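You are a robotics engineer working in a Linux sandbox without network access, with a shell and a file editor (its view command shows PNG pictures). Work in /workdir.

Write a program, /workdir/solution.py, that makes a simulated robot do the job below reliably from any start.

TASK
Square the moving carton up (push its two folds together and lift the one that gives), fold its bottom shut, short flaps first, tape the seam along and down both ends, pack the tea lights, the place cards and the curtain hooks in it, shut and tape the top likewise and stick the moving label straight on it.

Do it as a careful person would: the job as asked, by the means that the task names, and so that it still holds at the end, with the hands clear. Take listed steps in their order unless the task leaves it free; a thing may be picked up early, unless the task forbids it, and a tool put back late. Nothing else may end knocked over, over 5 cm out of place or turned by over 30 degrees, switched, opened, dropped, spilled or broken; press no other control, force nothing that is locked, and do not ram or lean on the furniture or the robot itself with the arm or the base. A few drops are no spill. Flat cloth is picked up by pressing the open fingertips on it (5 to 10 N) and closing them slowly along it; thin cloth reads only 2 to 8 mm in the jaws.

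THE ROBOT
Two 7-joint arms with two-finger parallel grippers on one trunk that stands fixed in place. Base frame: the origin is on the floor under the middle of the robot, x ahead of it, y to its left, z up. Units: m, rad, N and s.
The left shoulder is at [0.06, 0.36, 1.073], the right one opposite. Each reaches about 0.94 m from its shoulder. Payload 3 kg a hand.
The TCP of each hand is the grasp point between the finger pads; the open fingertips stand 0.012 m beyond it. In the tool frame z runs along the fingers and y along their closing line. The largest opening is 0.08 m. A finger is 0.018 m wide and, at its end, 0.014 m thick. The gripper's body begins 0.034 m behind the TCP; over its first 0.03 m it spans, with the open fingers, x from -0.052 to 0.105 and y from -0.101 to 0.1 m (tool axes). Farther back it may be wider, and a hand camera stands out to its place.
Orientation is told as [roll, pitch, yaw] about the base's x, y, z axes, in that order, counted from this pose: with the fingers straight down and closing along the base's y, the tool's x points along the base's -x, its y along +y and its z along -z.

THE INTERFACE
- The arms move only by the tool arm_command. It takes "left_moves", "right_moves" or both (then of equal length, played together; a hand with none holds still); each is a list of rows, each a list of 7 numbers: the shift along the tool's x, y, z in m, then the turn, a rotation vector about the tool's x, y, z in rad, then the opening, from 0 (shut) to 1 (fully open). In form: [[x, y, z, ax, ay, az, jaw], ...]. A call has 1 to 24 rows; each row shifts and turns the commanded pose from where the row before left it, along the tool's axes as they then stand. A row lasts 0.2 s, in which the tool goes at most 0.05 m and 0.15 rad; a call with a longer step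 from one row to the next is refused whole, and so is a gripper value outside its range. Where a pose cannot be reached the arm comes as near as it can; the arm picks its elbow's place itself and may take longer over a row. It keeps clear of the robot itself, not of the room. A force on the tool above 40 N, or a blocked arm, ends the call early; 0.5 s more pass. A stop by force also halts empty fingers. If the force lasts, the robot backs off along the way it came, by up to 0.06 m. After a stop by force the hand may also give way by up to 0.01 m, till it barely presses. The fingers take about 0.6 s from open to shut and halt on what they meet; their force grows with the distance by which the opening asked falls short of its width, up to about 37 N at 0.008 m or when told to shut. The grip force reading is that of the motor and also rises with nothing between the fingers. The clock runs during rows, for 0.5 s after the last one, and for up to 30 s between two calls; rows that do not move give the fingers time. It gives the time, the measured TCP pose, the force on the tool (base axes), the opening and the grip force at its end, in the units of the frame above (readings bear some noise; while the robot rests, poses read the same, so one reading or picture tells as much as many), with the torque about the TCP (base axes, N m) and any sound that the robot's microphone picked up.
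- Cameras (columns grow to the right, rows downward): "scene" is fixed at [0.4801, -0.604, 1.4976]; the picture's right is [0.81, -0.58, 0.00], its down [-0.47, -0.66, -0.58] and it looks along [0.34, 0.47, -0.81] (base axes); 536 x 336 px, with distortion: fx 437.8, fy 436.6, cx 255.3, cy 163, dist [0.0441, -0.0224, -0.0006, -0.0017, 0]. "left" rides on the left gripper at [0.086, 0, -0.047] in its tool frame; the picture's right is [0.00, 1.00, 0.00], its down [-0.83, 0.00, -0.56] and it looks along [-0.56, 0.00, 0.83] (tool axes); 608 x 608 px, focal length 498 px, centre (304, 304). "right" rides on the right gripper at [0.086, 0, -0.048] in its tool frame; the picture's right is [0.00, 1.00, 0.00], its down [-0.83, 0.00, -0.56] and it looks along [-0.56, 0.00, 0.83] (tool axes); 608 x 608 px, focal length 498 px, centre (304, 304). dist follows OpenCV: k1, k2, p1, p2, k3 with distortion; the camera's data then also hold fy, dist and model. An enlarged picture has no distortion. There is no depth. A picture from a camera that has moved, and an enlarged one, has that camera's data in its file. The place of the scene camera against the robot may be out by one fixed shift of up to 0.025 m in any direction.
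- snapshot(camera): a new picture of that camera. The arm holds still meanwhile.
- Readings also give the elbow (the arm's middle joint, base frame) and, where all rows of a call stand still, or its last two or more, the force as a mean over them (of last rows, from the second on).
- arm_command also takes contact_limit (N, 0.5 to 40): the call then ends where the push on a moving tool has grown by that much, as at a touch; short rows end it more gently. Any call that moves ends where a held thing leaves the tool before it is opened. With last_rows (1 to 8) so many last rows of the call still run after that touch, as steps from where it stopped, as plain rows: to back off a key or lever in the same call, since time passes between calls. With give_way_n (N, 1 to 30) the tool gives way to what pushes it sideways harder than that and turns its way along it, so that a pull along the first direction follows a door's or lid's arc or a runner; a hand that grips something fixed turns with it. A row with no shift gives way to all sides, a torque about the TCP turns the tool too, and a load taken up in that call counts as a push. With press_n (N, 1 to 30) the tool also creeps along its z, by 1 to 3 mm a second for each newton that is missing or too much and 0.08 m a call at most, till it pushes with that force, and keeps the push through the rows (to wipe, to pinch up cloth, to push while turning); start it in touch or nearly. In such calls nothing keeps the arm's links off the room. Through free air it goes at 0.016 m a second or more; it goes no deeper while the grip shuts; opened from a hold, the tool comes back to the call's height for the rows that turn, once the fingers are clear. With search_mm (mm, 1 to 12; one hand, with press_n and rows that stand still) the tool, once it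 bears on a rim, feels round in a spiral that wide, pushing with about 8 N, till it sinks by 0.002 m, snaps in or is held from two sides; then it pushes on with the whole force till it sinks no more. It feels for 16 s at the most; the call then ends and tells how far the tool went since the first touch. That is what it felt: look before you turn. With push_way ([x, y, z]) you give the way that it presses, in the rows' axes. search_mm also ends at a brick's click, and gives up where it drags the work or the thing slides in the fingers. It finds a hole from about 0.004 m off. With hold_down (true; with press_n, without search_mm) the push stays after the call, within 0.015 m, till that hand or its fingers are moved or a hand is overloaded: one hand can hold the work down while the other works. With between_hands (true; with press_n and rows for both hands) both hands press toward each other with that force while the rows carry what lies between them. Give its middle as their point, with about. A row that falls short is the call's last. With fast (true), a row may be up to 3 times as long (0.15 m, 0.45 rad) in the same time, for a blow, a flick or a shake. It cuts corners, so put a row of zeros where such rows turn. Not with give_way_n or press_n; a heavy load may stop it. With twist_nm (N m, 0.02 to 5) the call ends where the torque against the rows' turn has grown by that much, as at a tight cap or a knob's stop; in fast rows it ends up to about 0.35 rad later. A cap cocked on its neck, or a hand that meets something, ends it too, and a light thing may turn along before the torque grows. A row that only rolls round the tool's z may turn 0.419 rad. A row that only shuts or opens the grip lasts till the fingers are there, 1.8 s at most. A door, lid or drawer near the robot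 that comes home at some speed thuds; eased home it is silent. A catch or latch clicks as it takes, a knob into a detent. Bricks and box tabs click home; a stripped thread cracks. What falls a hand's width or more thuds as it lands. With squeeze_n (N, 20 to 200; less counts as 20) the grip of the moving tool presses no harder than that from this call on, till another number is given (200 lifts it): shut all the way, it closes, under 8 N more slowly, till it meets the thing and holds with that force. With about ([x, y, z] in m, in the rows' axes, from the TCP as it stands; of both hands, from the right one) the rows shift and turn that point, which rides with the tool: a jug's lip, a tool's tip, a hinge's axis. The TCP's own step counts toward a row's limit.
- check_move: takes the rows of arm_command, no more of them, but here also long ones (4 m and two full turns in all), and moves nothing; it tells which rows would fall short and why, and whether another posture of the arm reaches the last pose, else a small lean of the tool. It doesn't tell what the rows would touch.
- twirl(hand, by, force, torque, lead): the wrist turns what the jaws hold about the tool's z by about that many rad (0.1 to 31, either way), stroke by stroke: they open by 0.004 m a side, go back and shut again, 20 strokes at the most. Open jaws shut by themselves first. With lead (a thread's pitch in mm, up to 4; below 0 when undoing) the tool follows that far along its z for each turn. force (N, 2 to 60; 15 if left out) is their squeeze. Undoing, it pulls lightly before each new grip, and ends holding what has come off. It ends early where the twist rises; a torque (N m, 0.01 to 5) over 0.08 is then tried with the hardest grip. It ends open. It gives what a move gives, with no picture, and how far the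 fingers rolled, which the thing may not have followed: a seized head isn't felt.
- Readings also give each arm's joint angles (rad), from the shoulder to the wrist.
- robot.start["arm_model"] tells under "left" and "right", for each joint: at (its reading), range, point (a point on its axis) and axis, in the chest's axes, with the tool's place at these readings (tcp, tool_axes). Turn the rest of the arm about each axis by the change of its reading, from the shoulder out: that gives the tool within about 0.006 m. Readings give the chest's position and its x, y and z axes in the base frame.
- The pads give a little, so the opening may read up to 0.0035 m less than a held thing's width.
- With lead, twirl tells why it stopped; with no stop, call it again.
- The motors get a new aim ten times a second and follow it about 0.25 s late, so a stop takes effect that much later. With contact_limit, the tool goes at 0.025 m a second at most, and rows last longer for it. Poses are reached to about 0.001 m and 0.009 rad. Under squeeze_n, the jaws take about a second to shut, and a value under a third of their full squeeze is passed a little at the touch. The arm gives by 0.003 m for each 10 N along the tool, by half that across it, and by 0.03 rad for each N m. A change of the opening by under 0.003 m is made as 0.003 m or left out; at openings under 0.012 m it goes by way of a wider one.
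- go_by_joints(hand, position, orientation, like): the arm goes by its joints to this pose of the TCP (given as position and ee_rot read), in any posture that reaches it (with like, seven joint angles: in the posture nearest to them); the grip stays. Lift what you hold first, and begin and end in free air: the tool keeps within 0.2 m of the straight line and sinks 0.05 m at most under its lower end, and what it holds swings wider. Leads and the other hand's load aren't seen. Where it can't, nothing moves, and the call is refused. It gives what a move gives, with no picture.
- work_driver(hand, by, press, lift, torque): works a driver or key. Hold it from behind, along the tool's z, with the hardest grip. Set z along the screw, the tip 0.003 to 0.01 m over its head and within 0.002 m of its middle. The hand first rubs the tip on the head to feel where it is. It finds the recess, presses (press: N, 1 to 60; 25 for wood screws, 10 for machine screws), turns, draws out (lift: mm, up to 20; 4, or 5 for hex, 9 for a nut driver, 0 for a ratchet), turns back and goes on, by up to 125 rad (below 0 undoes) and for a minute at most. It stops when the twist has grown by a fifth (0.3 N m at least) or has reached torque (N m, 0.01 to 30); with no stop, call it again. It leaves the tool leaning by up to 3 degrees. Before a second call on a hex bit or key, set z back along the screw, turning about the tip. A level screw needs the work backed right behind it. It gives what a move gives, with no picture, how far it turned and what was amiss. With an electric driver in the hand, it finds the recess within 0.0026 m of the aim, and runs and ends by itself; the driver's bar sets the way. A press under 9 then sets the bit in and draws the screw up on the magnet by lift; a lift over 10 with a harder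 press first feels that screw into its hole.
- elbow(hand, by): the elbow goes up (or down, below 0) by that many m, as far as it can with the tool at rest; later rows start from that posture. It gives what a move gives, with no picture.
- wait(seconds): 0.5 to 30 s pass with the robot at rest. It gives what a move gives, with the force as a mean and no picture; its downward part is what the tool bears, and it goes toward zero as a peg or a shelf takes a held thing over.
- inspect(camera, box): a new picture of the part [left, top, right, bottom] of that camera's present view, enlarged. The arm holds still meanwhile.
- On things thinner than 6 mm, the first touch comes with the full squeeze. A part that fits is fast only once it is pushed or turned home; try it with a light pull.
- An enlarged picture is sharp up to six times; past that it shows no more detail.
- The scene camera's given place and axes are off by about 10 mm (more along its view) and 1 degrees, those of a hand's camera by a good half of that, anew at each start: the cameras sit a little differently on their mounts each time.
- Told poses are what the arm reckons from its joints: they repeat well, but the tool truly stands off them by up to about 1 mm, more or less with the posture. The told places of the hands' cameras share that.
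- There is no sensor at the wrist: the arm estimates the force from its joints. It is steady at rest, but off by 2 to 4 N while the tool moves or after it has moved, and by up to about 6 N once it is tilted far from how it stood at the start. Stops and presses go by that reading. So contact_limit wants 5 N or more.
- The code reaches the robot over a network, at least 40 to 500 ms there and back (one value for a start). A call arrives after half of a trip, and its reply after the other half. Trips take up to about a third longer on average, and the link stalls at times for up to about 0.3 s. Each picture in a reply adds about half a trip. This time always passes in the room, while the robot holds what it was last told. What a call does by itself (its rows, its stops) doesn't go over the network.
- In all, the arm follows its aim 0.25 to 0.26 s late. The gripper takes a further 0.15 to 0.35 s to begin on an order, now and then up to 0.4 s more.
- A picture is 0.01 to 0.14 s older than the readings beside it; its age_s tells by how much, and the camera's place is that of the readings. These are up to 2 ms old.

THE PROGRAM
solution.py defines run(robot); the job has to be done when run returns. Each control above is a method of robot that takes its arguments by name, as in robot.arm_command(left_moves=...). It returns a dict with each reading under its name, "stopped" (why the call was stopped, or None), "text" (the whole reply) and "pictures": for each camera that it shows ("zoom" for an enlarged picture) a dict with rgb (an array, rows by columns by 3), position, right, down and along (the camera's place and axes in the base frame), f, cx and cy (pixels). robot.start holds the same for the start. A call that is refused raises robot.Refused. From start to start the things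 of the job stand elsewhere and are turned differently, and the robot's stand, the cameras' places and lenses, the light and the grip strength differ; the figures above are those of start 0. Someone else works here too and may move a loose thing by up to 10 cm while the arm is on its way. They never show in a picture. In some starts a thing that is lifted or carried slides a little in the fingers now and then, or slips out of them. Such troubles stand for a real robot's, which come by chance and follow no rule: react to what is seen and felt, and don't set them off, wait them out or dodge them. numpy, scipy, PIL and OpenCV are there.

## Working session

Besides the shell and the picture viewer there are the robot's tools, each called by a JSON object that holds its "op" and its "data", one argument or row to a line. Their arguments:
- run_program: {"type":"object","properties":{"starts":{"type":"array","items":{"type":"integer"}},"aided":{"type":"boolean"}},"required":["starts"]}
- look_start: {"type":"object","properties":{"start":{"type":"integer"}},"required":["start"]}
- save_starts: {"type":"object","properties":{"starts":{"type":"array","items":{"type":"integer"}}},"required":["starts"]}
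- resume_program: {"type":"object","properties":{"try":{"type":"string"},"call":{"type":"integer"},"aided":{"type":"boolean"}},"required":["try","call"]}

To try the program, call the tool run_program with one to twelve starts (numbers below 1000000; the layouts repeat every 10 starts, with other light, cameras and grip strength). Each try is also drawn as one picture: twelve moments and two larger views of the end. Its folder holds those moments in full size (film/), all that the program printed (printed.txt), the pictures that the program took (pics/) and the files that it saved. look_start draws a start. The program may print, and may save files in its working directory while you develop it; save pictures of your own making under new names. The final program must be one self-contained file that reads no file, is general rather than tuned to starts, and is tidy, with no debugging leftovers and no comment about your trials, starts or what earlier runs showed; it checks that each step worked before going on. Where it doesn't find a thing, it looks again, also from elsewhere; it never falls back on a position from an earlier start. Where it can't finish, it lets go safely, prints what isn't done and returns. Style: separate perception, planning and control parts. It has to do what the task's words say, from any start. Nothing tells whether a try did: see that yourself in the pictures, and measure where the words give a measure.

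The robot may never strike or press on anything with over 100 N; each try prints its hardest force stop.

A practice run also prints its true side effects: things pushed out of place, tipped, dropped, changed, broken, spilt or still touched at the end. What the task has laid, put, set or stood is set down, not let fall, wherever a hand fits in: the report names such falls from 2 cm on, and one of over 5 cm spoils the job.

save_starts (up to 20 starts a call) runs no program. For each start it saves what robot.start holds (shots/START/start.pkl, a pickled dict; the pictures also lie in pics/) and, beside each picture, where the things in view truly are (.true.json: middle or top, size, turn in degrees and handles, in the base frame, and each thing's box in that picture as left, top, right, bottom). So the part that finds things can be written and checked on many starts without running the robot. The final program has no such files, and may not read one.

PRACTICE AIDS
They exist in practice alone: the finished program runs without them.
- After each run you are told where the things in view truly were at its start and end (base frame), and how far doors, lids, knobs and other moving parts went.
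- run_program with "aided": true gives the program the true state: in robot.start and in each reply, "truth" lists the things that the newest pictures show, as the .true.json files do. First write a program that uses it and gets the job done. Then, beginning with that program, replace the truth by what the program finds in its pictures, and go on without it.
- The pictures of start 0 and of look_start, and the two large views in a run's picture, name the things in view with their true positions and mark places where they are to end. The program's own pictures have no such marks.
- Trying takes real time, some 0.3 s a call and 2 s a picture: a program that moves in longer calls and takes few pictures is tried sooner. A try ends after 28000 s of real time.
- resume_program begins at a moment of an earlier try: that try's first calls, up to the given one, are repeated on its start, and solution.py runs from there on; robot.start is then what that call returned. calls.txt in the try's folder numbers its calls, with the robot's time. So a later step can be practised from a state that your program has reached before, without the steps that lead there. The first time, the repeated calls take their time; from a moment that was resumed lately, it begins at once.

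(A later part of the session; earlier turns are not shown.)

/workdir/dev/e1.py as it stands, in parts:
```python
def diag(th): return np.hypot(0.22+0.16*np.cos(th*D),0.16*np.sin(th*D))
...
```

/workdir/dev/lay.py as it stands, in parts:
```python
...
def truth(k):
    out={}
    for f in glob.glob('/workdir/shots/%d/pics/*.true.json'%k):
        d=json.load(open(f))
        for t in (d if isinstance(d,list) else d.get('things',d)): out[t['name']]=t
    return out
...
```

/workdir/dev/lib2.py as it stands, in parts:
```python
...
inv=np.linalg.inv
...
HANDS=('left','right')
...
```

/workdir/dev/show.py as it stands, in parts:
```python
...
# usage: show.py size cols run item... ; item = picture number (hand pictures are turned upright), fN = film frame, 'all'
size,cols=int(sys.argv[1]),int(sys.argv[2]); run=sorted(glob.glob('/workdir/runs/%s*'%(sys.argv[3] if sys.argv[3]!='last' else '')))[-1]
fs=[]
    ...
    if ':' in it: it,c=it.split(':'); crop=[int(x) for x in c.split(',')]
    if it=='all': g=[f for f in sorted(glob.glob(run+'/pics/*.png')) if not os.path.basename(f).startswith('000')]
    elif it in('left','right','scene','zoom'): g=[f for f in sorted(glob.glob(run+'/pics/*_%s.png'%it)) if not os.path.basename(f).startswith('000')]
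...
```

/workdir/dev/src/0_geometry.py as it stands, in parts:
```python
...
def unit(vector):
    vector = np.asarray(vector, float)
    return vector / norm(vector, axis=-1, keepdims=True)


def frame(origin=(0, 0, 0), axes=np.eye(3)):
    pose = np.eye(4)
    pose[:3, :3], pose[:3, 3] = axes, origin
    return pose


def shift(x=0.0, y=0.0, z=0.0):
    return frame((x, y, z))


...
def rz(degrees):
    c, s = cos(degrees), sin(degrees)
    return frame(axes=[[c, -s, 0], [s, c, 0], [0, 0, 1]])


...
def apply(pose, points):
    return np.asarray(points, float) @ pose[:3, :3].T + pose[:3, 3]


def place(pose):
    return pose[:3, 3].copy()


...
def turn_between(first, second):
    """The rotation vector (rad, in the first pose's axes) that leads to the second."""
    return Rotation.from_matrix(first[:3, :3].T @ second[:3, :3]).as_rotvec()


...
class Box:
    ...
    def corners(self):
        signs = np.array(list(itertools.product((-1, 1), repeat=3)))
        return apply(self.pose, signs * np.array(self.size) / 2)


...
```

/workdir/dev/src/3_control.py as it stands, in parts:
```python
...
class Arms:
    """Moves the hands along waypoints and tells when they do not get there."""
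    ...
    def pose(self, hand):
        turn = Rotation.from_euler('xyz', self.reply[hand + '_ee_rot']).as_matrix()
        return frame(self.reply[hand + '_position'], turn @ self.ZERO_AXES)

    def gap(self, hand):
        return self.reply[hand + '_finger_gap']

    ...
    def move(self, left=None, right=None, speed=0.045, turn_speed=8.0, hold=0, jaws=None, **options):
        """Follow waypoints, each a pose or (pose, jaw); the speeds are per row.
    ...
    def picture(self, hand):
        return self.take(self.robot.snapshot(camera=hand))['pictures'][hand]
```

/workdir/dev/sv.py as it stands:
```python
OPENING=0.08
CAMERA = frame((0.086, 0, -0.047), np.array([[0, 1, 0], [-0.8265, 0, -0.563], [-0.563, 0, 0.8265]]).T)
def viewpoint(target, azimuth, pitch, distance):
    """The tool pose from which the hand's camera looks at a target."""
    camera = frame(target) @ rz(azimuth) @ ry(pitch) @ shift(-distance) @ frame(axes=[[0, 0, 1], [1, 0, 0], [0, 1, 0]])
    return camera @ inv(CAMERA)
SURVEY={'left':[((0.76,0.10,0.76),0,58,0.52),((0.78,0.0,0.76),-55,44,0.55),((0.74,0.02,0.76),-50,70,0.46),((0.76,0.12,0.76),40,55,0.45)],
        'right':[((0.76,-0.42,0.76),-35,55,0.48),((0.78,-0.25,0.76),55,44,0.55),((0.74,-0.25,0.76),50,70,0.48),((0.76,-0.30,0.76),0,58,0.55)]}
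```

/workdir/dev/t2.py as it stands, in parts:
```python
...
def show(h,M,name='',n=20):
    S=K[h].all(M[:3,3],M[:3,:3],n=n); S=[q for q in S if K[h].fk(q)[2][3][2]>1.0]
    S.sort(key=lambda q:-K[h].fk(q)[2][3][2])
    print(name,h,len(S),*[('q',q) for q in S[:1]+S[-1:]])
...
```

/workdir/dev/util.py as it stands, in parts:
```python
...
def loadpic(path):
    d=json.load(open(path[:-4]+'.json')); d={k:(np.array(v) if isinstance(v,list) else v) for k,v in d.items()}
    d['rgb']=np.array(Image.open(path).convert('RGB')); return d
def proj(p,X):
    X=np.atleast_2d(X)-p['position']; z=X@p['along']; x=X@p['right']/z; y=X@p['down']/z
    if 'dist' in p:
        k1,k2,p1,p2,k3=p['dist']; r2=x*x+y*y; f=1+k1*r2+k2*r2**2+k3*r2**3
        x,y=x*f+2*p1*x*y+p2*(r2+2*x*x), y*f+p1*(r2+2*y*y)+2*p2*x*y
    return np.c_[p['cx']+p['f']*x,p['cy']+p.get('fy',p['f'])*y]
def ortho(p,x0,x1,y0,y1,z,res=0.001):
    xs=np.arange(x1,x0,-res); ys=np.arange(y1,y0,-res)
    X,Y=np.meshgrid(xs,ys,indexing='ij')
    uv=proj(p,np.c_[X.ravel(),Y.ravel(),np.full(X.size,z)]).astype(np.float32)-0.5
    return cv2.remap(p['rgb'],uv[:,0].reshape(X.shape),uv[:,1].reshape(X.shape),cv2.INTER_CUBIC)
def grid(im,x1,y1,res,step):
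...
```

```bash
cd /workdir; cat > dev/t7.py <<'EOF'
import sys; sys.path.insert(0,'dev')
from util import *
ims=[]
for k in range(10):
    acc=None
    for kk,c in ((k,'scene'),(k+10,'scene')):
        p=loadpic('shots/%d/pics/000_%s.png'%(kk,c)); im=ortho(p,0.48,1.12,-0.80,0.36,0.74,0.0022)
        if acc is None: acc=im
        else: m=acc.sum(2)==0; acc[m]=im[m]
    ims.append(grid(acc,1.12,0.36,0.0022,0.1)); cv2.putText(ims[-1],str(k),(480,30),0,1,(255,255,255),2)
ims+= [ims[0]*0]*2
Image.fromarray(np.vstack([np.hstack(ims[i:i+3]) for i in (0,3,6,9)])).save('v/a.png')
EOF
python3 dev/t7.py
```

```text
(no output)
```

View /workdir/v/a.png

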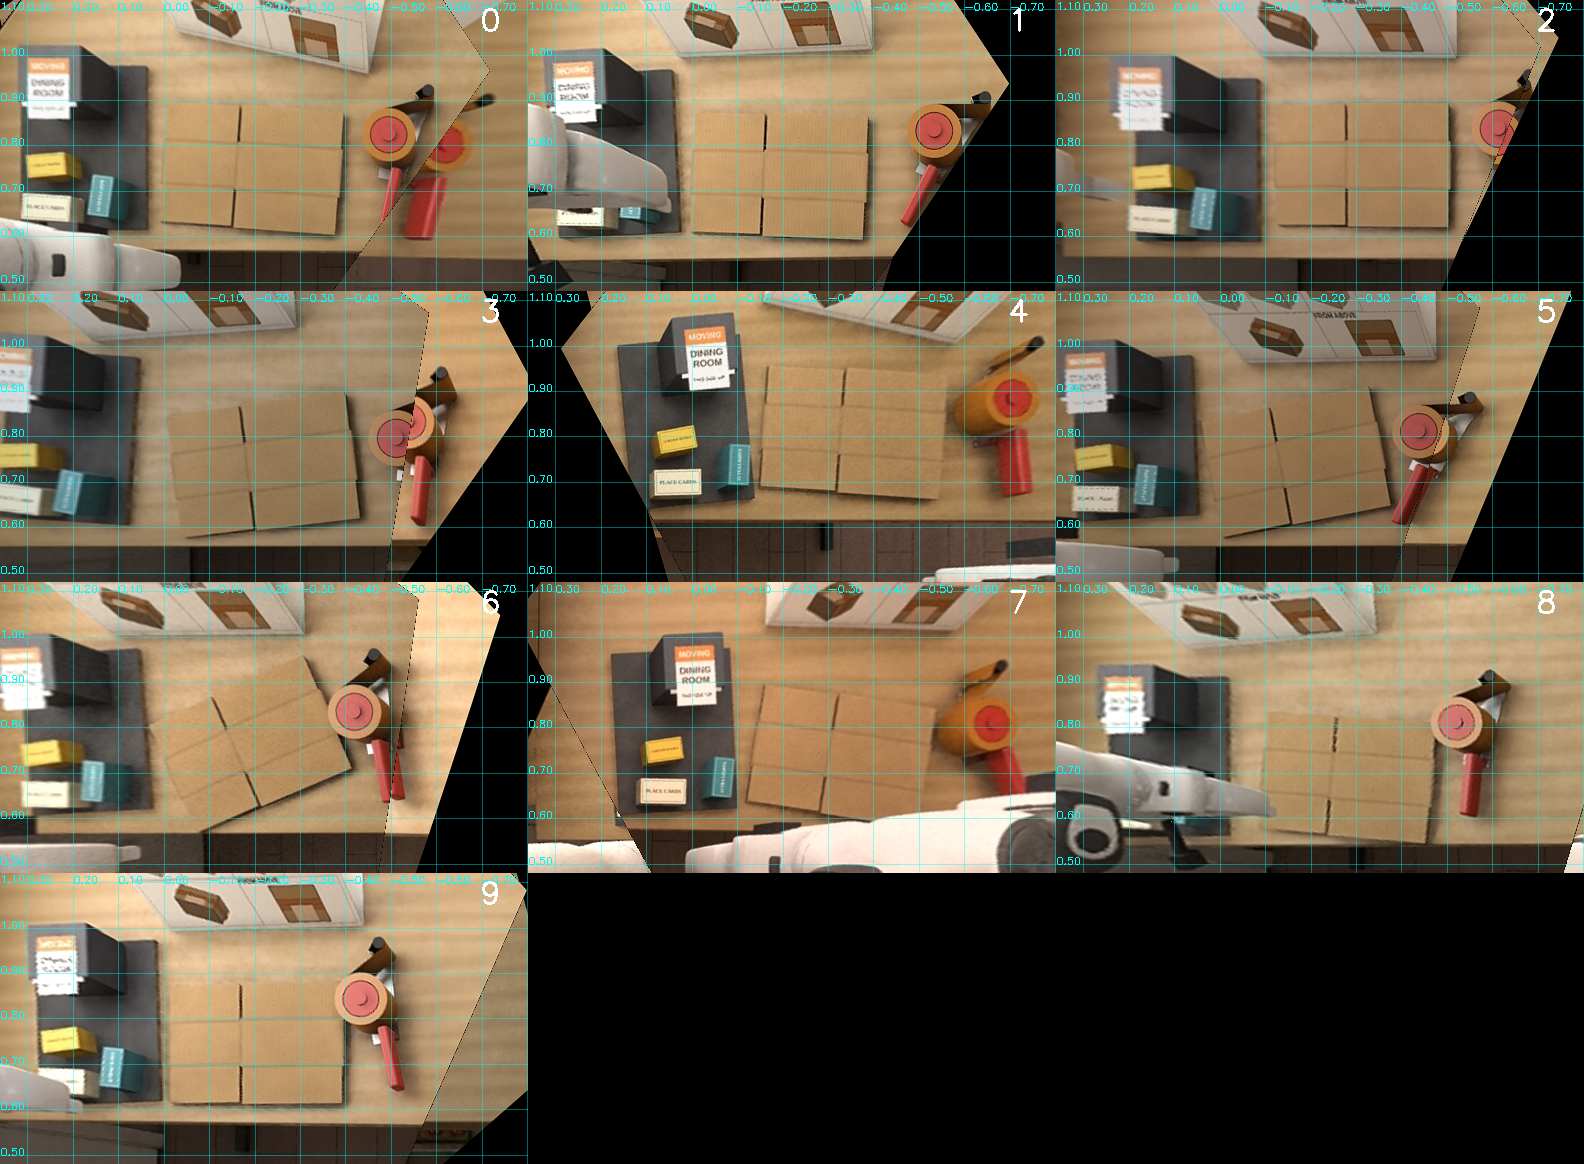

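```bash
cd /workdir; for r in 033 034 035 038 039; do echo "== $r"; grep -E '^[0-9]+ [lr] |NOTE' runs/${r}_*/printed.txt | sed -E 's/ T \[[^]]*\]//; s/ g 0.*//' | cut -c1-100 | tail -14; done; echo; grep -E 'SEE' runs/034_*/printed.txt | cut -c1-230 | sed -n '1p;2p;8p'; grep -E '^[0-9]+ [lr] |SEE' runs/022_*/printed.txt | sed -E 's/ T \[[^]]*\]//' | cut -c1-130 | tail -18
```

```text
== 033
190 l [ 0.567 -0.238  0.945] e [ 0 -1  6] 0.6° F [-2.3, -0.8, 10.3]
199 r [ 0.817 -0.273  1.071] e [0 0 0] 0.3° F [2.0, 1.2, -0.9]
201 r [ 0.811 -0.273  1.071] e [ 0  0 -1] 0.4° F [2.0, 0.7, -2.7]
202 r [ 0.808 -0.272  1.071] e [0 0 0] 0.3° F [2.1, 1.4, -2.2]
204 r [ 0.805 -0.272  1.071] e [ 0  0 -1] 0.3° F [2.9, 0.9, -2.6]
205 r [ 0.802 -0.271  1.071] e [ 0  0 -1] 0.3° F [3.0, 0.5, -3.0]
208 r [ 0.801 -0.271  1.086] e [ 0  0 -1] 0.2° F [2.1, 0.2, -4.6]
210 r [ 0.801 -0.271  1.103] e [ 0  0 -1] 0.2° F [4.1, -0.5, -4.4]
== 034
   NOTE ['heard: rip']
211 r [ 0.795 -0.27   1.072] e [0 0 0] 1.2° F [7.5, 0.1, -3.9]
212 r [ 0.791 -0.27   1.072] e [0 0 0] 0.1° F [9.4, -0.6, -3.7]
   NOTE ['heard: rip']
215 r [ 0.79  -0.27   1.086] e [ 0  0 -1] 0.2° F [7.1, 0.1, -4.1]
   NOTE ['heard: rip']
217 r [ 0.791 -0.27   1.106] e [0 0 0] 0.3° F [5.5, 0.0, -5.5]
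220 r [ 0.791 -0.27   1.12 ] e [0 0 0] 1.2° F [4.8, -0.6, -2.7]
   NOTE ['heard: rip']
222 r [ 0.782 -0.269  1.124] e [-1  0  0] 1.4° F [3.7, -1.9, -2.6]
224 r [ 0.763 -0.266  1.124] e [0 0 1] 1.4° F [3.1, 0.4, -3.9]
227 r [ 0.743 -0.263  1.124] e [-1  0  1] 1.4° F [3.7, 0.2, -3.4]
230 l [ 0.517 -0.139  1.049] e [ 0 -1 -9] 0.3° F [-0.7, -1.5, 0.2]
233 l [ 0.745 -0.142  1.027] e [-33   3   3] 12.0° F [0.5, 1.6, -0.8]
== 035
   NOTE ['heard: rip']
229 r [ 0.742 -0.263  1.124] e [-1  0  4] 0.4° F [3.3, 0.2, 6.2]
233 l [ 0.668 -0.126  1.043] e [ 0  1 -8] 0.4° F [-1.3, 0.5, -0.4]
   NOTE ['heard: rip']
235 r [ 0.724 -0.261  1.124] e [0 0 4] 0.3° F [5.6, 0.6, 7.8]
   NOTE ['heard: rip']
238 r [ 0.68  -0.254  1.125] e [0 0 3] 0.4° F [4.1, 1.5, 6.0]
245 r [ 0.574 -0.24   1.114] e [ 0 -1  1] 0.3° F [5.4, 0.6, 1.4]
252 r [ 0.453 -0.223  1.071] e [ 0 -1  0] 0.1° F [2.0, 2.2, -1.9]
254 r [ 0.453 -0.222  1.093] e [0 0 0] 0.3° F [2.8, 0.5, -4.8]
258 r [ 0.433 -0.219  1.143] e [0 0 0] 0.4° F [4.0, -0.2, -5.9]
== 038
   NOTE ['heard: rip']
270 r [ 0.378 -0.212  1.   ] e [-1  0  0] 1.5° F [-3.8, 2.0, -2.9]
272 r [ 0.379 -0.211  0.979] e [-1  0 -1] 1.3° F [0.5, 2.8, -2.8]
273 r [ 0.379 -0.212  0.964] e [-2  0 -1] 1.2° F [0.6, 0.9, -2.0]
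276 r [ 0.401 -0.214  0.989] e [-1  0 -1] 0.9° F [-1.3, 1.9, -4.7]
278 r [ 0.417 -0.217  1.004] e [-1  0 -1] 0.3° F [1.7, -0.7, -5.7]
280 r [ 0.431 -0.219  1.015] e [ 0  1 -1] 0.5° F [-1.5, -0.1, -1.6]
281 r [ 0.445 -0.221  1.025] e [-1  0 -1] 0.8° F [-2.1, 0.3, -2.7]
283 r [ 0.458 -0.222  1.033] e [-2  1 -1] 0.8° F [-3.4, 0.6, -1.0]
285 r [ 0.473 -0.225  1.039] e [-2  1  0] 0.6° F [-2.2, 1.0, 0.3]
287 r [ 0.447 -0.221  1.032] e [ 0  0 -1] 0.9° F [2.0, -0.2, -2.2]
288 r [ 0.436 -0.22   1.032] e [ 0  0 -1] 0.9° F [2.8, -1.4, -1.4]
290 r [ 0.422 -0.218  1.032] e [ 0  0 -1] 0.9° F [4.3, 1.8, -3.2]
292 l [ 0.488 -0.094  0.979] e [-1  0 -5] 0.2° F [-1.3, -2.6, 1.4]
== 039
279 r [ 0.385 -0.214  0.955] e [ 1 -1  0] 0.2° F [-6.5, 1.9, -3.3]
281 r [ 0.385 -0.213  0.98 ] e [1 0 0] 0.3° F [-0.3, -1.1, -6.9]
284 r [ 0.404 -0.216  1.01 ] e [1 0 0] 1.2° F [1.1, 0.5, -4.7]
286 r [ 0.428 -0.22   1.031] e [0 0 0] 1.2° F [0.9, 0.6, -2.6]
   NOTE ['heard: snap']
288 r [ 0.441 -0.221  1.04 ] e [-1  0  1] 0.9° F [-2.2, 1.2, -1.8]
290 r [ 0.454 -0.223  1.048] e [-1  1  2] 0.5° F [-1.1, 1.9, -3.9]
291 r [ 0.468 -0.225  1.055] e [-1  1  2] 0.5° F [-2.8, 0.2, -2.8]
296 r [ 0.344 -0.207  0.984] e [ 1  0 -1] 0.9° F [3.1, 1.6, -3.7]
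297 r [ 0.327 -0.205  0.983] e [ 3  0 -2] 1.3° F [2.7, 4.1, -2.2]
298 r [ 0.327 -0.205  0.983] e [23 -3 -2] 1.3° F [2.6, 4.0, -2.0]
299 r [ 0.325 -0.205  0.982] e [41 -6 -3] 1.3° F [2.0, 2.7, -2.4]
299 r [ 0.325 -0.205  0.982] e [60 -9 -3] 0.9° F [1.8, 2.0, -2.5]
302 l [ 0.487 -0.094  0.972] e [ -2   0 -12] 0.5° F [-0.6, 0.2, -1.3]

   SEE bbf=86 btf=1 bw=90 fbf=86 ftf=-1 lbf=89 rbf=89 rtf=-0 rw=90 [([0.664, -0.169, 0.871], 172.0, 90)]
   SEE bbf=90 btf=1 bw=90 fbf=90 ftf=-1 lbf=90 rbf=90 rtf=-0 rw=90 [([0.663, -0.169, 0.872], 172.0, 90), ([0.812, -0.271, 1.029], -5.0, 90)]
   SEE bbf=90 btf=1 bw=90 fbf=90 ftf=-1 lbf=90 rbf=90 rtf=-0 rw=90 [([0.664, -0.169, 0.871], 172.0, 90), ([0.761, -0.263, 1.079], 0.0, 90)]
42 r [ 0.675 -0.351  0.932] e [ 0  2 -1] 0.3° F [2.7, -1.0, 2.8] g 0.0
   SEE bbf=0 btf=0 bw=86 fbf=0 lbf=0 ltf=0 lw=94 rbf=-0 rtf=-0 rw=94 [([0.622, -0.153, 0.913], -133.0, 75)]
44 l [ 0.682 -0.066  0.879] e [-1 -5  7] 1.5° F [0.4, -1.5, 17.7] g 0.0482
44 r [ 0.664 -0.349  0.867] e [ 0  2 -1] 0.3° F [1.8, -1.1, 1.3] g 0.0
   SEE bbf=0 btf=-0 bw=82 fbf=0 ftf=0 lbf=0 ltf=0 lw=98 rbf=-0 rw=98 [([0.605, -0.157, 0.873], -136.0, 90)]
47 l [ 0.679 -0.11   0.873] e [-1 -2  1] 0.2° F [0.8, 1.0, 1.9] g 0.0482
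47 r [ 0.668 -0.302  0.867] e [ 1  3 -1] 0.3° F [1.3, -1.8, 0.1] g 0.0
   SEE bbf=0 btf=-0 bw=48 fbf=0 ftf=-0 lbf=0 ltf=0 lw=132 rbf=-0 [([0.591, -0.186, 0.871], -146.0, 90)]
49 l [ 0.685 -0.116  0.873] e [ 7 13  1] 1.1° F [4.1, 27.3, 4.5] g 0.0482
49 r [ 0.669 -0.297  0.867] e [  1 -13  -1] 0.4° F [-1.4, -27.1, 3.9] g 0.0
   SEE bbf=0 btf=1 bw=45 fbf=0 ftf=-0 lbf=0 ltf=0 lw=135 rbf=-0 [([0.595, -0.187, 0.871], -149.0, 90)]
50 l [ 0.691 -0.116  0.872] e [13 26  0] 1.6° F [2.7, 5.7, -0.2] g 0.0482
50 r [ 0.669 -0.298  0.866] e [  0 -27  -2] 0.5° F [1.4, -3.5, 0.9] g 0.0019
   SEE bbf=0 btf=1 bw=45 fbf=0 ftf=0 lbf=0 ltf=0 lw=135 rbf=-0 [([0.598, -0.183, 0.872], -151.0, 90)]
53 l [ 0.683 -0.039  0.873] e [-1 -1  1] 0.3° F [1.5, -2.4, 1.0] g 0.0482
53 r [ 0.662 -0.373  0.869] e [0 1 1] 0.3° F [2.6, 5.0, 0.4] g 0.0
   SEE bbf=0 btf=1 bw=84 fbf=0 ftf=0 lbf=0 ltf=0 lw=96 rbf=-0 rw=96 [([0.609, -0.154, 0.871], -137.0, 90)]
   SEE bbf=0 btf=1 bw=84 fbf=0 ftf=0 lbf=0 ltf=0 lw=96 rbf=-0 rw=96 [([0.609, -0.154, 0.871], -137.0, 90)]
```

```bash
cd /workdir; cat > dev/t8.py <<'EOF'
import sys; sys.path.insert(0,'dev')
from util import *
exec(open('dev/src/0_geometry.py').read())
G=shift(0.654,-0.504,0.769)@rz(-101)@shift(0.04,0.238,0)
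def gortho(p,z,res=0.0004):
    xs=np.arange(0.04,-0.15,-res); ys=np.arange(0.04,-0.32,-res)
    A,B=np.meshgrid(xs,ys,indexing='ij')
    uv=proj(p,apply(G,np.c_[A.ravel(),B.ravel(),np.full(A.size,z)])).astype(np.float32)-0.5
    return grid(cv2.remap(p['rgb'],uv[:,0].reshape(A.shape),uv[:,1].reshape(A.shape),cv2.INTER_CUBIC),0.04,0.04,res,0.02)
fs=['runs/003_start0/pics/006_right.png','runs/003_start0/pics/011_right.png']+sorted(glob.glob('runs/040_start10/pics/*_right.png'))[1:2]+['runs/003_start0/pics/014_right.png']
ims=[gortho(loadpic(f),0.024) for f in fs]
Image.fromarray(np.vstack([np.hstack(ims[:2]),np.hstack(ims[2:])])).save('v/a.png')
EOF
python3 dev/t8.py
```

```text
Traceback (most recent call last):
  File "/workdir/dev/t8.py", line 11, in <module>
    ims=[gortho(loadpic(f),0.024) for f in fs]
         ~~~~~~^^^^^^^^^^^^^^^^^^
  File "/workdir/dev/t8.py", line 9, in gortho
    return grid(cv2.remap(p['rgb'],uv[:,0].reshape(A.shape),uv[:,1].reshape(A.shape),cv2.INTER_CUBIC),0.04,0.04,res,0.02)
  File "/workdir/dev/util.py", line 24, in grid
    c=int(round((y1-y)/res)); im[:,c]=im[:,c]*0.6+np.array([0,100,100]); cv2.putText(im,'%.2f'%y,(c,10),0,0.35,(0,255,255),1); y-=step
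                                      ~~^^^^^
IndexError: index 900 is out of bounds for axis 1 with size 900
```

View /workdir/v/a.png

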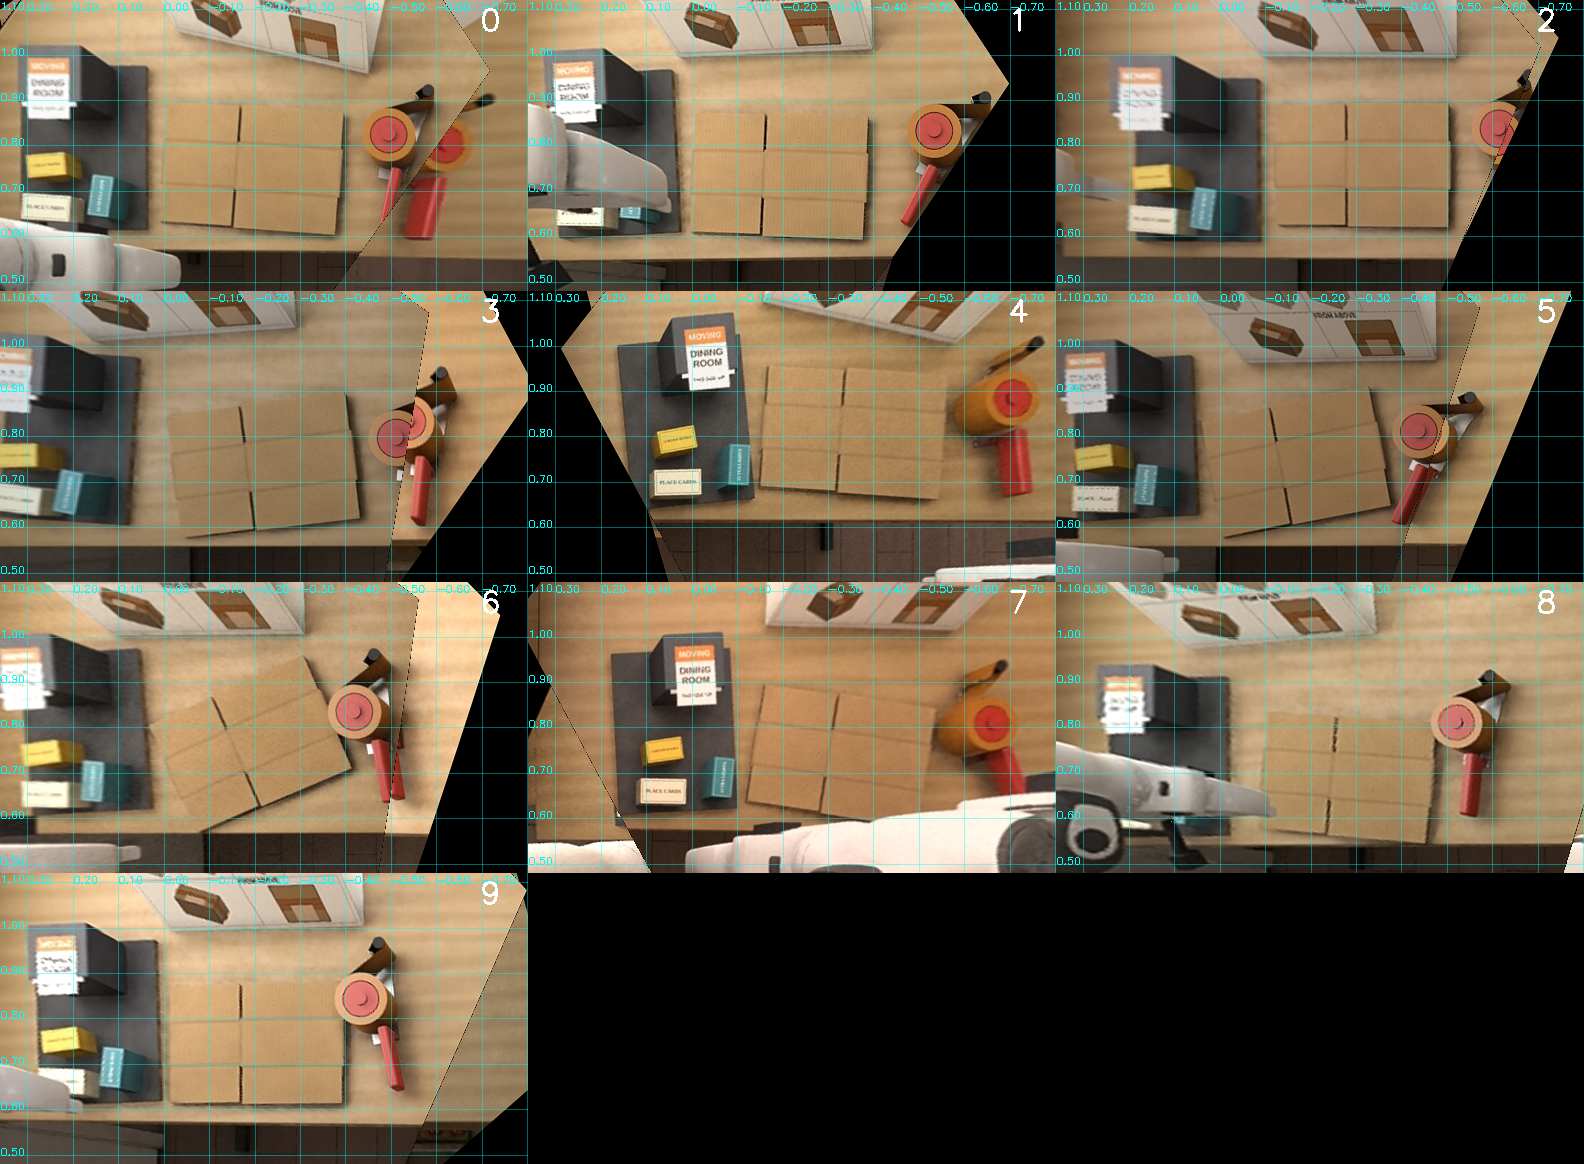

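```bash
cd /workdir; cat > dev/rec.py <<'EOF'
import pickle
np.set_printoptions(precision=3, suppress=True, linewidth=170)
class Recorder:
    """dev only: logs pictures' places and the truth"""
    def __init__(s, robot):
        s._r = robot; s.start = robot.start; s.Refused = robot.Refused; s.truth = {}; s.log = []; s.calls = 0; s.tag = ''; s.fresh = {}
        s.note(robot.start)
    def note(s, r):
        for t in r.get('truth') or []:
            s.truth[t['name'].replace('moving carton ', '')] = t; s.fresh[t['name'].replace('moving carton ', '')] = s.calls
    def __getattr__(s, name):
        f = getattr(s._r, name)
        def call(**kw):
            r = f(**kw); s.calls += 1; s.note(r)
            if name == 'snapshot':
                p = r['pictures'][kw['camera']]
                s.log.append(dict(call=s.calls, tag=s.tag, camera=kw['camera'], position=np.array(p['position']), truth=r.get('truth'), reply={k: v for k, v in r.items() if k not in ('pictures', 'truth', 'text')}))
            return r
        return call
    def save(s, **more):
        pickle.dump(dict(log=s.log, **more), open('rec.pkl', 'wb'))
EOF
cat > dev/e4.py <<'EOF'
def run(robot):
    R=Recorder(robot); A=Arms(R)
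    for l,r in zip(SURVEY['left'],SURVEY['right']):
        A.move(left=viewpoint(*l),right=viewpoint(*r),hold=1)
        A.picture('left'); A.picture('right')
    R.save(); print(R.truth['red tape gun'])
EOF
cat dev/src/0_geometry.py dev/sv.py dev/src/3_control.py dev/rec.py dev/e4.py > solution.py; python3 -c "import solution"
```

```text
(no output)
```

{"op": "run_program", "data": {
  "starts": [4,6,9],
  "aided": true
}}

```text
start 4: the program ran to its end; ended at 15 s after 12 calls; force stops 0; side effects: none; picture: runs/049_start4/film.png
truly, at the start (base frame, m): moving carton middle [0.796, -0.275, 0.742], turned -94.0 degrees; tea lights middle [0.705, -0.087, 0.77], turned -3.0 degrees; moving carton inside top [0.752, -0.272, 0.823], turned -94.0 degrees; place cards middle [0.674, 0.031, 0.764], turned -89.0 degrees; curtain hooks middle [0.759, 0.034, 0.766], turned -80.0 degrees; moving label middle [0.893, -0.003, 0.824], turned -85.0 degrees; moving carton front bottom flap middle [0.705, -0.269, 0.742], turned to 0.0 degrees (shut 90.0, open 0.0); moving carton left bottom flap middle [0.711, -0.239, 0.748], turned to 0.0 degrees (shut 90.0, open 0.0); moving carton back bottom flap middle [0.695, -0.429, 0.751], turned to 0.0 degrees (shut 90.0, open 0.0); moving carton right bottom flap middle [0.696, -0.459, 0.745], turned to -0.0 degrees (shut 90.0, open 0.0); moving carton left wall middle [0.798, -0.245, 0.748], turned to 2.0 degrees (shut 90.0, open 0.0); moving carton back wall middle [0.786, -0.435, 0.751], turned to 178.0 degrees (shut 90.0, open 0.0)
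truly, at the end (base frame, m): moving carton middle [0.796, -0.275, 0.742], turned -94.0 degrees; tea lights middle [0.705, -0.087, 0.77], turned -3.0 degrees; moving carton inside top [0.752, -0.272, 0.823], turned -94.0 degrees; place cards middle [0.674, 0.031, 0.764], turned -89.0 degrees; curtain hooks middle [0.759, 0.034, 0.766], turned -80.0 degrees; moving label middle [0.893, -0.003, 0.824], turned -85.0 degrees; black felt board middle [0.812, -0.001, 0.744], turned -85.0 degrees; label feeder middle [0.919, -0.001, 0.786], turned -85.0 degrees; moving carton left bottom flap middle [0.711, -0.239, 0.748], turned to 0.0 degrees (shut 90.0, open 0.0); moving carton front bottom flap middle [0.705, -0.269, 0.742], turned to 0.0 degrees (shut 90.0, open 0.0)
truly, parts that move: moving carton front bottom flap turns from 90 (shut) to 0 (open) degrees: 0 at the start, 0 to 0 on the way, 0 at the end; moving carton left bottom flap turns from 90 (shut) to 0 (open) degrees: 0 at the start, 0 to 0 on the way, 0 at the end; moving carton back bottom flap turns from 90 (shut) to 0 (open) degrees: 0 at the start, 0 to 0 on the way, 0 at the end; moving carton right bottom flap turns from 90 (shut) to 0 (open) degrees: -0 at the start, -0 to -0 on the way, -0 at the end; moving carton left wall turns from 90 (shut) to 0 (open) degrees: 2 at the start, 2 to 2 on the way, 2 at the end; moving carton back wall turns from 90 (shut) to 0 (open) degrees: 178 at the start, 178 to 178 on the way, 178 at the end; moving carton right wall turns from 90 (shut) to 0 (open) degrees: 2 at the start, 2 to 2 on the way, 2 at the end
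{'name': 'red tape gun', 'centre': [0.801, -0.642, 0.769], 'size': [0.307, 0.125, 0.058], 'yaw': 6.0, 'tilt': 0, 'foot_top_z': [0.74, 0.798], 'handles': [[0.71, -0.67, 0.769]]}

start 6: the program ran to its end; ended at 17 s after 12 calls; force stops 0; side effects: none; picture: runs/049_start6/film.png
truly, at the start (base frame, m): moving carton middle [0.717, -0.151, 0.742], turned -67.0 degrees; tea lights middle [0.668, 0.057, 0.77], turned -5.0 degrees; moving carton inside top [0.676, -0.168, 0.823], turned -67.0 degrees; place cards middle [0.642, 0.176, 0.764], turned -91.0 degrees; curtain hooks middle [0.727, 0.175, 0.766], turned -82.0 degrees; moving label middle [0.859, 0.132, 0.824], turned -87.0 degrees; moving carton left bottom flap middle [0.625, -0.156, 0.748], turned to 0.0 degrees (shut 90.0, open 0.0); moving carton front bottom flap middle [0.633, -0.186, 0.742], turned to 0.0 degrees (shut 90.0, open 0.0); moving carton back bottom flap middle [0.694, -0.333, 0.751], turned to 0.0 degrees (shut 90.0, open 0.0); moving carton left wall middle [0.706, -0.123, 0.748], turned to 2.0 degrees (shut 90.0, open 0.0); moving carton right bottom flap middle [0.71, -0.36, 0.745], turned to -0.0 degrees (shut 90.0, open 0.0); moving carton back wall middle [0.779, -0.298, 0.751], turned to 178.0 degrees (shut 90.0, open 0.0); moving carton left top flap middle [0.787, -0.089, 0.748], turned to 0.0 degrees (shut 90.0, open 0.0); moving carton front top flap middle [0.802, -0.116, 0.742], turned to 0.0 degrees (shut 90.0, open 0.0); black felt board middle [0.779, 0.138, 0.744], turned -87.0 degrees; moving carton back top flap middle [0.863, -0.263, 0.751], turned to 0.0 degrees (shut 90.0, open 0.0)
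truly, at the end (base frame, m): moving carton middle [0.717, -0.151, 0.742], turned -67.0 degrees; tea lights middle [0.668, 0.057, 0.77], turned -5.0 degrees; moving carton inside top [0.676, -0.168, 0.823], turned -67.0 degrees; place cards middle [0.642, 0.176, 0.764], turned -91.0 degrees; curtain hooks middle [0.727, 0.175, 0.766], turned -82.0 degrees; moving label middle [0.859, 0.132, 0.824], turned -87.0 degrees; moving carton left wall middle [0.706, -0.123, 0.748], turned to 2.0 degrees (shut 90.0, open 0.0); moving carton left bottom flap middle [0.625, -0.156, 0.748], turned to 0.0 degrees (shut 90.0, open 0.0); moving carton left top flap middle [0.787, -0.089, 0.748], turned to 0.0 degrees (shut 90.0, open 0.0); black felt board middle [0.779, 0.138, 0.744], turned -87.0 degrees; moving carton front bottom flap middle [0.633, -0.186, 0.742], turned to 0.0 degrees (shut 90.0, open 0.0); moving carton front top flap middle [0.802, -0.116, 0.742], turned to 0.0 degrees (shut 90.0, open 0.0); label feeder middle [0.885, 0.133, 0.786], turned -87.0 degrees; moving carton back bottom flap middle [0.694, -0.333, 0.751], turned to 0.0 degrees (shut 90.0, open 0.0)
truly, parts that move: moving carton left bottom flap turns from 90 (shut) to 0 (open) degrees: 0 at the start, 0 to 0 on the way, 0 at the end; moving carton front bottom flap turns from 90 (shut) to 0 (open) degrees: 0 at the start, 0 to 0 on the way, 0 at the end; moving carton back bottom flap turns from 90 (shut) to 0 (open) degrees: 0 at the start, 0 to 0 on the way, 0 at the end; moving carton left wall turns from 90 (shut) to 0 (open) degrees: 2 at the start, 2 to 2 on the way, 2 at the end; moving carton right bottom flap turns from 90 (shut) to 0 (open) degrees: -0 at the start, -0 to -0 on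 the way, -0 at the end; moving carton back wall turns from 90 (shut) to 0 (open) degrees: 178 at the start, 178 to 178 on the way, 178 at the end; moving carton left top flap turns from 90 (shut) to 0 (open) degrees: 0 at the start, 0 to 0 on the way, 0 at the end; moving carton front top flap turns from 90 (shut) to 0 (open) degrees: 0 at the start, 0 to 0 on the way, 0 at the end
{'name': 'red tape gun', 'centre': [0.771, -0.496, 0.769], 'size': [0.307, 0.125, 0.058], 'yaw': 10.0, 'tilt': 0, 'foot_top_z': [0.74, 0.798], 'handles': [[0.682, -0.529, 0.769]]}

start 9: the program ran to its end; ended at 15 s after 12 calls; force stops 0; side effects: none; picture: runs/049_start9/film.png
truly, at the start (base frame, m): moving carton middle [0.725, -0.131, 0.742], turned -89.0 degrees; tea lights middle [0.657, 0.054, 0.77], turned -5.0 degrees; moving carton inside top [0.68, -0.131, 0.823], turned -89.0 degrees; place cards middle [0.631, 0.172, 0.764], turned -91.0 degrees; curtain hooks middle [0.716, 0.172, 0.766], turned -82.0 degrees; moving label middle [0.848, 0.129, 0.824], turned -87.0 degrees; black felt board middle [0.768, 0.135, 0.744], turned -87.0 degrees; label feeder middle [0.874, 0.13, 0.786], turned -87.0 degrees; moving carton left bottom flap middle [0.637, -0.102, 0.748], turned to 0.0 degrees (shut 90.0, open 0.0); moving carton front bottom flap middle [0.633, -0.132, 0.742], turned to 0.0 degrees (shut 90.0, open 0.0); moving carton back bottom flap middle [0.637, -0.292, 0.751], turned to 0.0 degrees (shut 90.0, open 0.0); moving carton right bottom flap middle [0.641, -0.322, 0.745], turned to -0.0 degrees (shut 90.0, open 0.0); moving carton left wall middle [0.724, -0.1, 0.748], turned to 2.0 degrees (shut 90.0, open 0.0); moving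 carton back wall middle [0.728, -0.29, 0.751], turned to 178.0 degrees (shut 90.0, open 0.0); moving carton right wall middle [0.728, -0.321, 0.745], turned to 2.0 degrees (shut 90.0, open 0.0); red t-shirt middle [0.808, 0.578, 0.772], its own corners (two of the hem, then the upper outer ends) [[0.729, 0.573, 0.741], [0.801, 0.582, 0.741], [0.858, 0.479, 0.741], [0.754, 0.654, 0.741]], the middle of its top edge [0.892, 0.555, 0.745], 20% lying open
truly, at the end (base frame, m): moving carton middle [0.725, -0.131, 0.742], turned -89.0 degrees; tea lights middle [0.657, 0.054, 0.77], turned -5.0 degrees; moving carton inside top [0.68, -0.131, 0.823], turned -89.0 degrees; place cards middle [0.631, 0.172, 0.764], turned -91.0 degrees; curtain hooks middle [0.716, 0.172, 0.766], turned -82.0 degrees; moving label middle [0.848, 0.129, 0.824], turned -87.0 degrees; moving carton left bottom flap middle [0.637, -0.102, 0.748], turned to 0.0 degrees (shut 90.0, open 0.0); moving carton left wall middle [0.724, -0.1, 0.748], turned to 2.0 degrees (shut 90.0, open 0.0); moving carton front bottom flap middle [0.633, -0.132, 0.742], turned to 0.0 degrees (shut 90.0, open 0.0); black felt board middle [0.768, 0.135, 0.744], turned -87.0 degrees; moving carton left top flap middle [0.812, -0.099, 0.748], turned to 0.0 degrees (shut 90.0, open 0.0); label feeder middle [0.874, 0.13, 0.786], turned -87.0 degrees; moving carton front top flap middle [0.816, -0.129, 0.742], turned to 0.0 degrees (shut 90.0, open 0.0); moving carton back bottom flap middle [0.637, -0.292, 0.751], turned to 0.0 degrees (shut 90.0, open 0.0); moving carton right bottom flap middle [0.641, -0.322, 0.745], turned to -0.0 degrees (shut 90.0, open 0.0)
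truly, parts that move: moving carton left bottom flap turns from 90 (shut) to 0 (open) degrees: 0 at the start, 0 to 0 on the way, 0 at the end; moving carton front bottom flap turns from 90 (shut) to 0 (open) degrees: 0 at the start, 0 to 0 on the way, 0 at the end; moving carton back bottom flap turns from 90 (shut) to 0 (open) degrees: 0 at the start, 0 to 0 on the way, 0 at the end; moving carton right bottom flap turns from 90 (shut) to 0 (open) degrees: -0 at the start, -0 to -0 on the way, -0 at the end; moving carton left wall turns from 90 (shut) to 0 (open) degrees: 2 at the start, 2 to 2 on the way, 2 at the end; moving carton back wall turns from 90 (shut) to 0 (open) degrees: 178 at the start, 178 to 178 on the way, 178 at the end; moving carton right wall turns from 90 (shut) to 0 (open) degrees: 2 at the start, 2 to 2 on the way, 2 at the end; moving carton back top flap turns from 90 (shut) to 0 (open) degrees: 0 at the start, 0 to 0 on the way, 0 at the end
{'name': 'red tape gun', 'centre': [0.77, -0.477, 0.769], 'size': [0.307, 0.125, 0.058], 'yaw': 13.0, 'tilt': 0, 'foot_top_z': [0.74, 0.798], 'handles': [[0.683, -0.514, 0.769]]}
```

```bash
cd /workdir; ls runs/049_start4 runs/049_start4/pics | tr '\n' ' '; cat > dev/src/1a_views.py <<'EOF'
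# ---------------------------------------------------------------------------
# Perception: pictures and the cameras' mounts
# ---------------------------------------------------------------------------

class View:
    """A picture of a hand's camera, with the place that it was taken from."""

    def __init__(self, picture, hand, hands, mount=np.eye(4)):
        self.hand, self.hands = hand, hands
        self.rgb = np.ascontiguousarray(picture['rgb'], np.uint8)
        self.f, self.centre = float(picture['f']), np.array([picture['cx'], picture['cy']]) - 0.5
        axes = np.column_stack([picture[name] for name in ('right', 'down', 'along')])
        self.told = frame(picture['position'], Rotation.from_matrix(axes).as_matrix())
        self.remount(mount)

    def remount(self, mount):
        self.pose = self.told @ mount
        self.inverse = inv(self.pose)
        self.eye = place(self.pose)

    def pixels(self, points):
        local = apply(self.inverse, points)
        return self.centre + self.f * local[..., :2] / np.maximum(local[..., 2:], 1e-3)

    def directions(self, pixels):
        """The rays through pixels, in the camera's axes."""
        plane = (np.asarray(pixels, float) - self.centre) / self.f
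        return unit(np.concatenate([plane, np.ones_like(plane[..., :1])], axis=-1))

    def on_level(self, pixels, height):
        """Where the rays through pixels meet a level plane."""
        rays = self.directions(pixels) @ self.pose[:3, :3].T
        return self.eye + rays * (height - self.eye[2]) / np.minimum(rays[..., 2:], -1e-3)


def matched_rays(views):
    """For each pair of views, the rays of the features that both show."""
    sift = cv2.SIFT_create(2500, contrastThreshold=0.015)
    features = []
    for view in views:
        points, traits = sift.detectAndCompute(cv2.cvtColor(view.rgb, cv2.COLOR_RGB2GRAY), None)
        features.append((view.directions([point.pt for point in points]), traits))
    pairs = []
    for i, j in itertools.combinations(range(len(views)), 2):
        matches = cv2.BFMatcher().knnMatch(features[i][1], features[j][1], k=2)
        index = np.array([(a.queryIdx, a.trainIdx) for a, b in matches if a.distance < 0.75 * b.distance])
        if len(index):
            pairs.append((views[i], views[j], features[i][0][index[:, 0]], features[j][0][index[:, 1]]))
    return pairs


def calibrate(views):
    """How each hand's camera sits off its told place: its rays must meet those of the other views."""
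    spread = np.tile([0.005] * 3 + [0.5] * 3, 2)

    def mounts(values):
        return dict(zip(HANDS, map(nudge, (values * spread).reshape(2, 6))))

    def misses(values, pairs):
        mount, result = mounts(values), []
        for first, second, first_rays, second_rays in pairs:
            a, b = first.told @ mount[first.hand], second.told @ mount[second.hand]
            base = place(b) - place(a)
            rays_a, rays_b = first_rays @ a[:3, :3].T, second_rays @ b[:3, :3].T
            normal_a, normal_b = np.cross(base, rays_a), np.cross(base, rays_b)
            scale = np.hypot(norm(normal_a, axis=1), norm(normal_b, axis=1))
            result.append(first.f * np.sum(normal_a * rays_b, axis=1) / scale)
        return result

    matches, values = matched_rays(views), np.zeros(12)
    for gate in (20, 6, 2.5, 2):
        pairs = [(a, b, rays_a[abs(miss) < gate], rays_b[abs(miss) < gate])
                 for (a, b, rays_a, rays_b), miss in zip(matches, misses(values, matches))]

        def residuals(values):
            weighted = [miss * min(1, (20 / max(len(miss), 1)) ** 0.5) for miss in misses(values, pairs)]
            return np.concatenate(weighted + [values])

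        values = least_squares(residuals, values, loss='soft_l1', f_scale=gate / 4).x
    return mounts(values), sum(len(pair[2]) for pair in pairs)


EOF
cat > dev/off.py <<'EOF'
import pickle,glob,json,os,sys,time
from PIL import Image
for f in sorted(glob.glob('/workdir/dev/src/[012]*.py')): exec(open(f).read())
np.set_printoptions(precision=3,suppress=True,linewidth=170)
def picture(path):
    d=json.load(open(path[:-4]+'.json')); d={k:(np.array(v) if isinstance(v,list) else v) for k,v in d.items()}
    d['rgb']=np.array(Image.open(path).convert('RGB')); return d
def handposes(reply):
    return {h:(frame(reply[h+'_position'],Rotation.from_euler('xyz',reply[h+'_ee_rot']).as_matrix()@np.diag([-1.,1,-1])),reply[h+'_finger_gap']) for h in HANDS}
class Run:
    def __init__(s,name):
        s.dir=sorted(glob.glob('/workdir/runs/%s*'%name))[-1]; s.rec=pickle.load(open(glob.glob(s.dir+'/**/rec.pkl',recursive=True)[0],'rb')); s.log=s.rec['log']
        s.files={}
        for f in glob.glob(s.dir+'/pics/*.png'): s.files[int(os.path.basename(f)[:3])]=f
        fs=[f for k,f in sorted(s.files.items()) if k>0][-len(s.log):]
        for e,f in zip(s.log,fs): e['file']=f
        s.mount=s.rec.get('mount') or {h:np.eye(4) for h in HANDS}
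    def view(s,i):
        e=s.log[i]; p=picture(e['file']); assert np.allclose(p['position'],e['position'],atol=1e-3)
        v=View(p,e['camera'],handposes(e['reply']),s.mount[e['camera']]); v.truth={t['name'].replace('moving carton ',''):t for t in e['truth'] or []}; return v
def sheet(ims,cols,size=None,path='/workdir/v/a.png'):
    if size: ims=[cv2.resize(i,(size,int(size*i.shape[0]/i.shape[1])),interpolation=cv2.INTER_AREA) for i in ims]
    ims=ims+[ims[0]*0]*(-len(ims)%cols)
    Image.fromarray(np.vstack([np.hstack(ims[i:i+cols]) for i in range(0,len(ims),cols)])).save(path)
def dots(v,pts,col=(0,255,0),im=None,r=0):
    im=v.rgb.copy() if im is None else im
    for u in v.pixels(np.array(pts)):
        if 0<=u[0]<607 and 0<=u[1]<607: cv2.circle(im,(int(round(u[0])),int(round(u[1]))),r,col,-1)
    return im
def up(im): return np.ascontiguousarray(im[::-1,::-1])
def boxline(b,n=30):
    c=b.corners(); return np.vstack([np.linspace(c[i],c[j],n) for i in range(8) for j in range(i) if bin(i^j).count('1')==1])
def tbox(t): return Box(frame(t['centre'])@rz(t['yaw']),t['size'])
EOF
cat > dev/t9.py <<'EOF'
exec(open('dev/off.py').read())
for n in ('049_start4','049_start6','049_start9'):
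    R=Run(n); V=[R.view(i) for i in range(8)]; t=time.time(); m,c=calibrate(V)
    print(n,c,'%.1fs'%(time.time()-t),[(place(m[h])*1000,np.degrees(turn_between(np.eye(4),m[h]))) for h in HANDS])
    for drop in (0,1,2,3):
        m2,c=calibrate([v for i,v in enumerate(V) if i//2!=drop]); print('   ',c,[np.round((apply(m2[h],(0,0,0.3))-apply(m[h],(0,0,0.3)))*1000,1) for h in HANDS])
ims=[]
for v in V:
    v.remount(m[v.hand]); pts=[boxline(tbox(t)) for k,t in v.truth.items() if k in('tea lights','place cards','curtain hooks','moving label','black felt board','red tape gun')]
    ims.append(up(dots(v,np.vstack(pts)) if pts else v.rgb))
sheet(ims,4,480)
EOF
python3 dev/t9.py
```

```text
runs/049_start4: calls.txt film film.png pics printed.txt rec.pkl solution.py  runs/049_start4/pics: 000_left.json 000_left.png 000_right.json 000_right.png 000_scene.json 000_scene.png 002_left.json 002_left.png 003_right.json 003_right.png 006_left.json 006_left.png 007_right.json 007_right.png 009_left.json 009_left.png 010_right.json 010_right.png 013_left.json 013_left.png 014_right.json 014_right.png Traceback (most recent call last):
  File "/workdir/dev/t9.py", line 3, in <module>
    R=Run(n); V=[R.view(i) for i in range(8)]; t=time.time(); m,c=calibrate(V)
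                 ~~~~~~^^^
  File "<string>", line 20, in view
  File "<string>", line 9, in handposes
KeyError: 'left_position'
```

```bash
cd /workdir; python3 -c "
import pickle
r=pickle.load(open('runs/049_start4/rec.pkl','rb')); print(r['log'][0]['reply'])"; cat runs/049_start4/calls.txt | cut -c1-150
```

```text
{'stopped': None, 'taken': ''}
1 1.9 s arm_command
2 2.2 s snapshot
3 2.8 s snapshot
4 6.4 s arm_command
5 6.8 s snapshot
6 7.2 s snapshot
7 9.6 s arm_command
8 9.9 s snapshot
9 10.4 s snapshot
10 13.9 s arm_command
11 14.3 s snapshot
12 14.7 s snapshot
```

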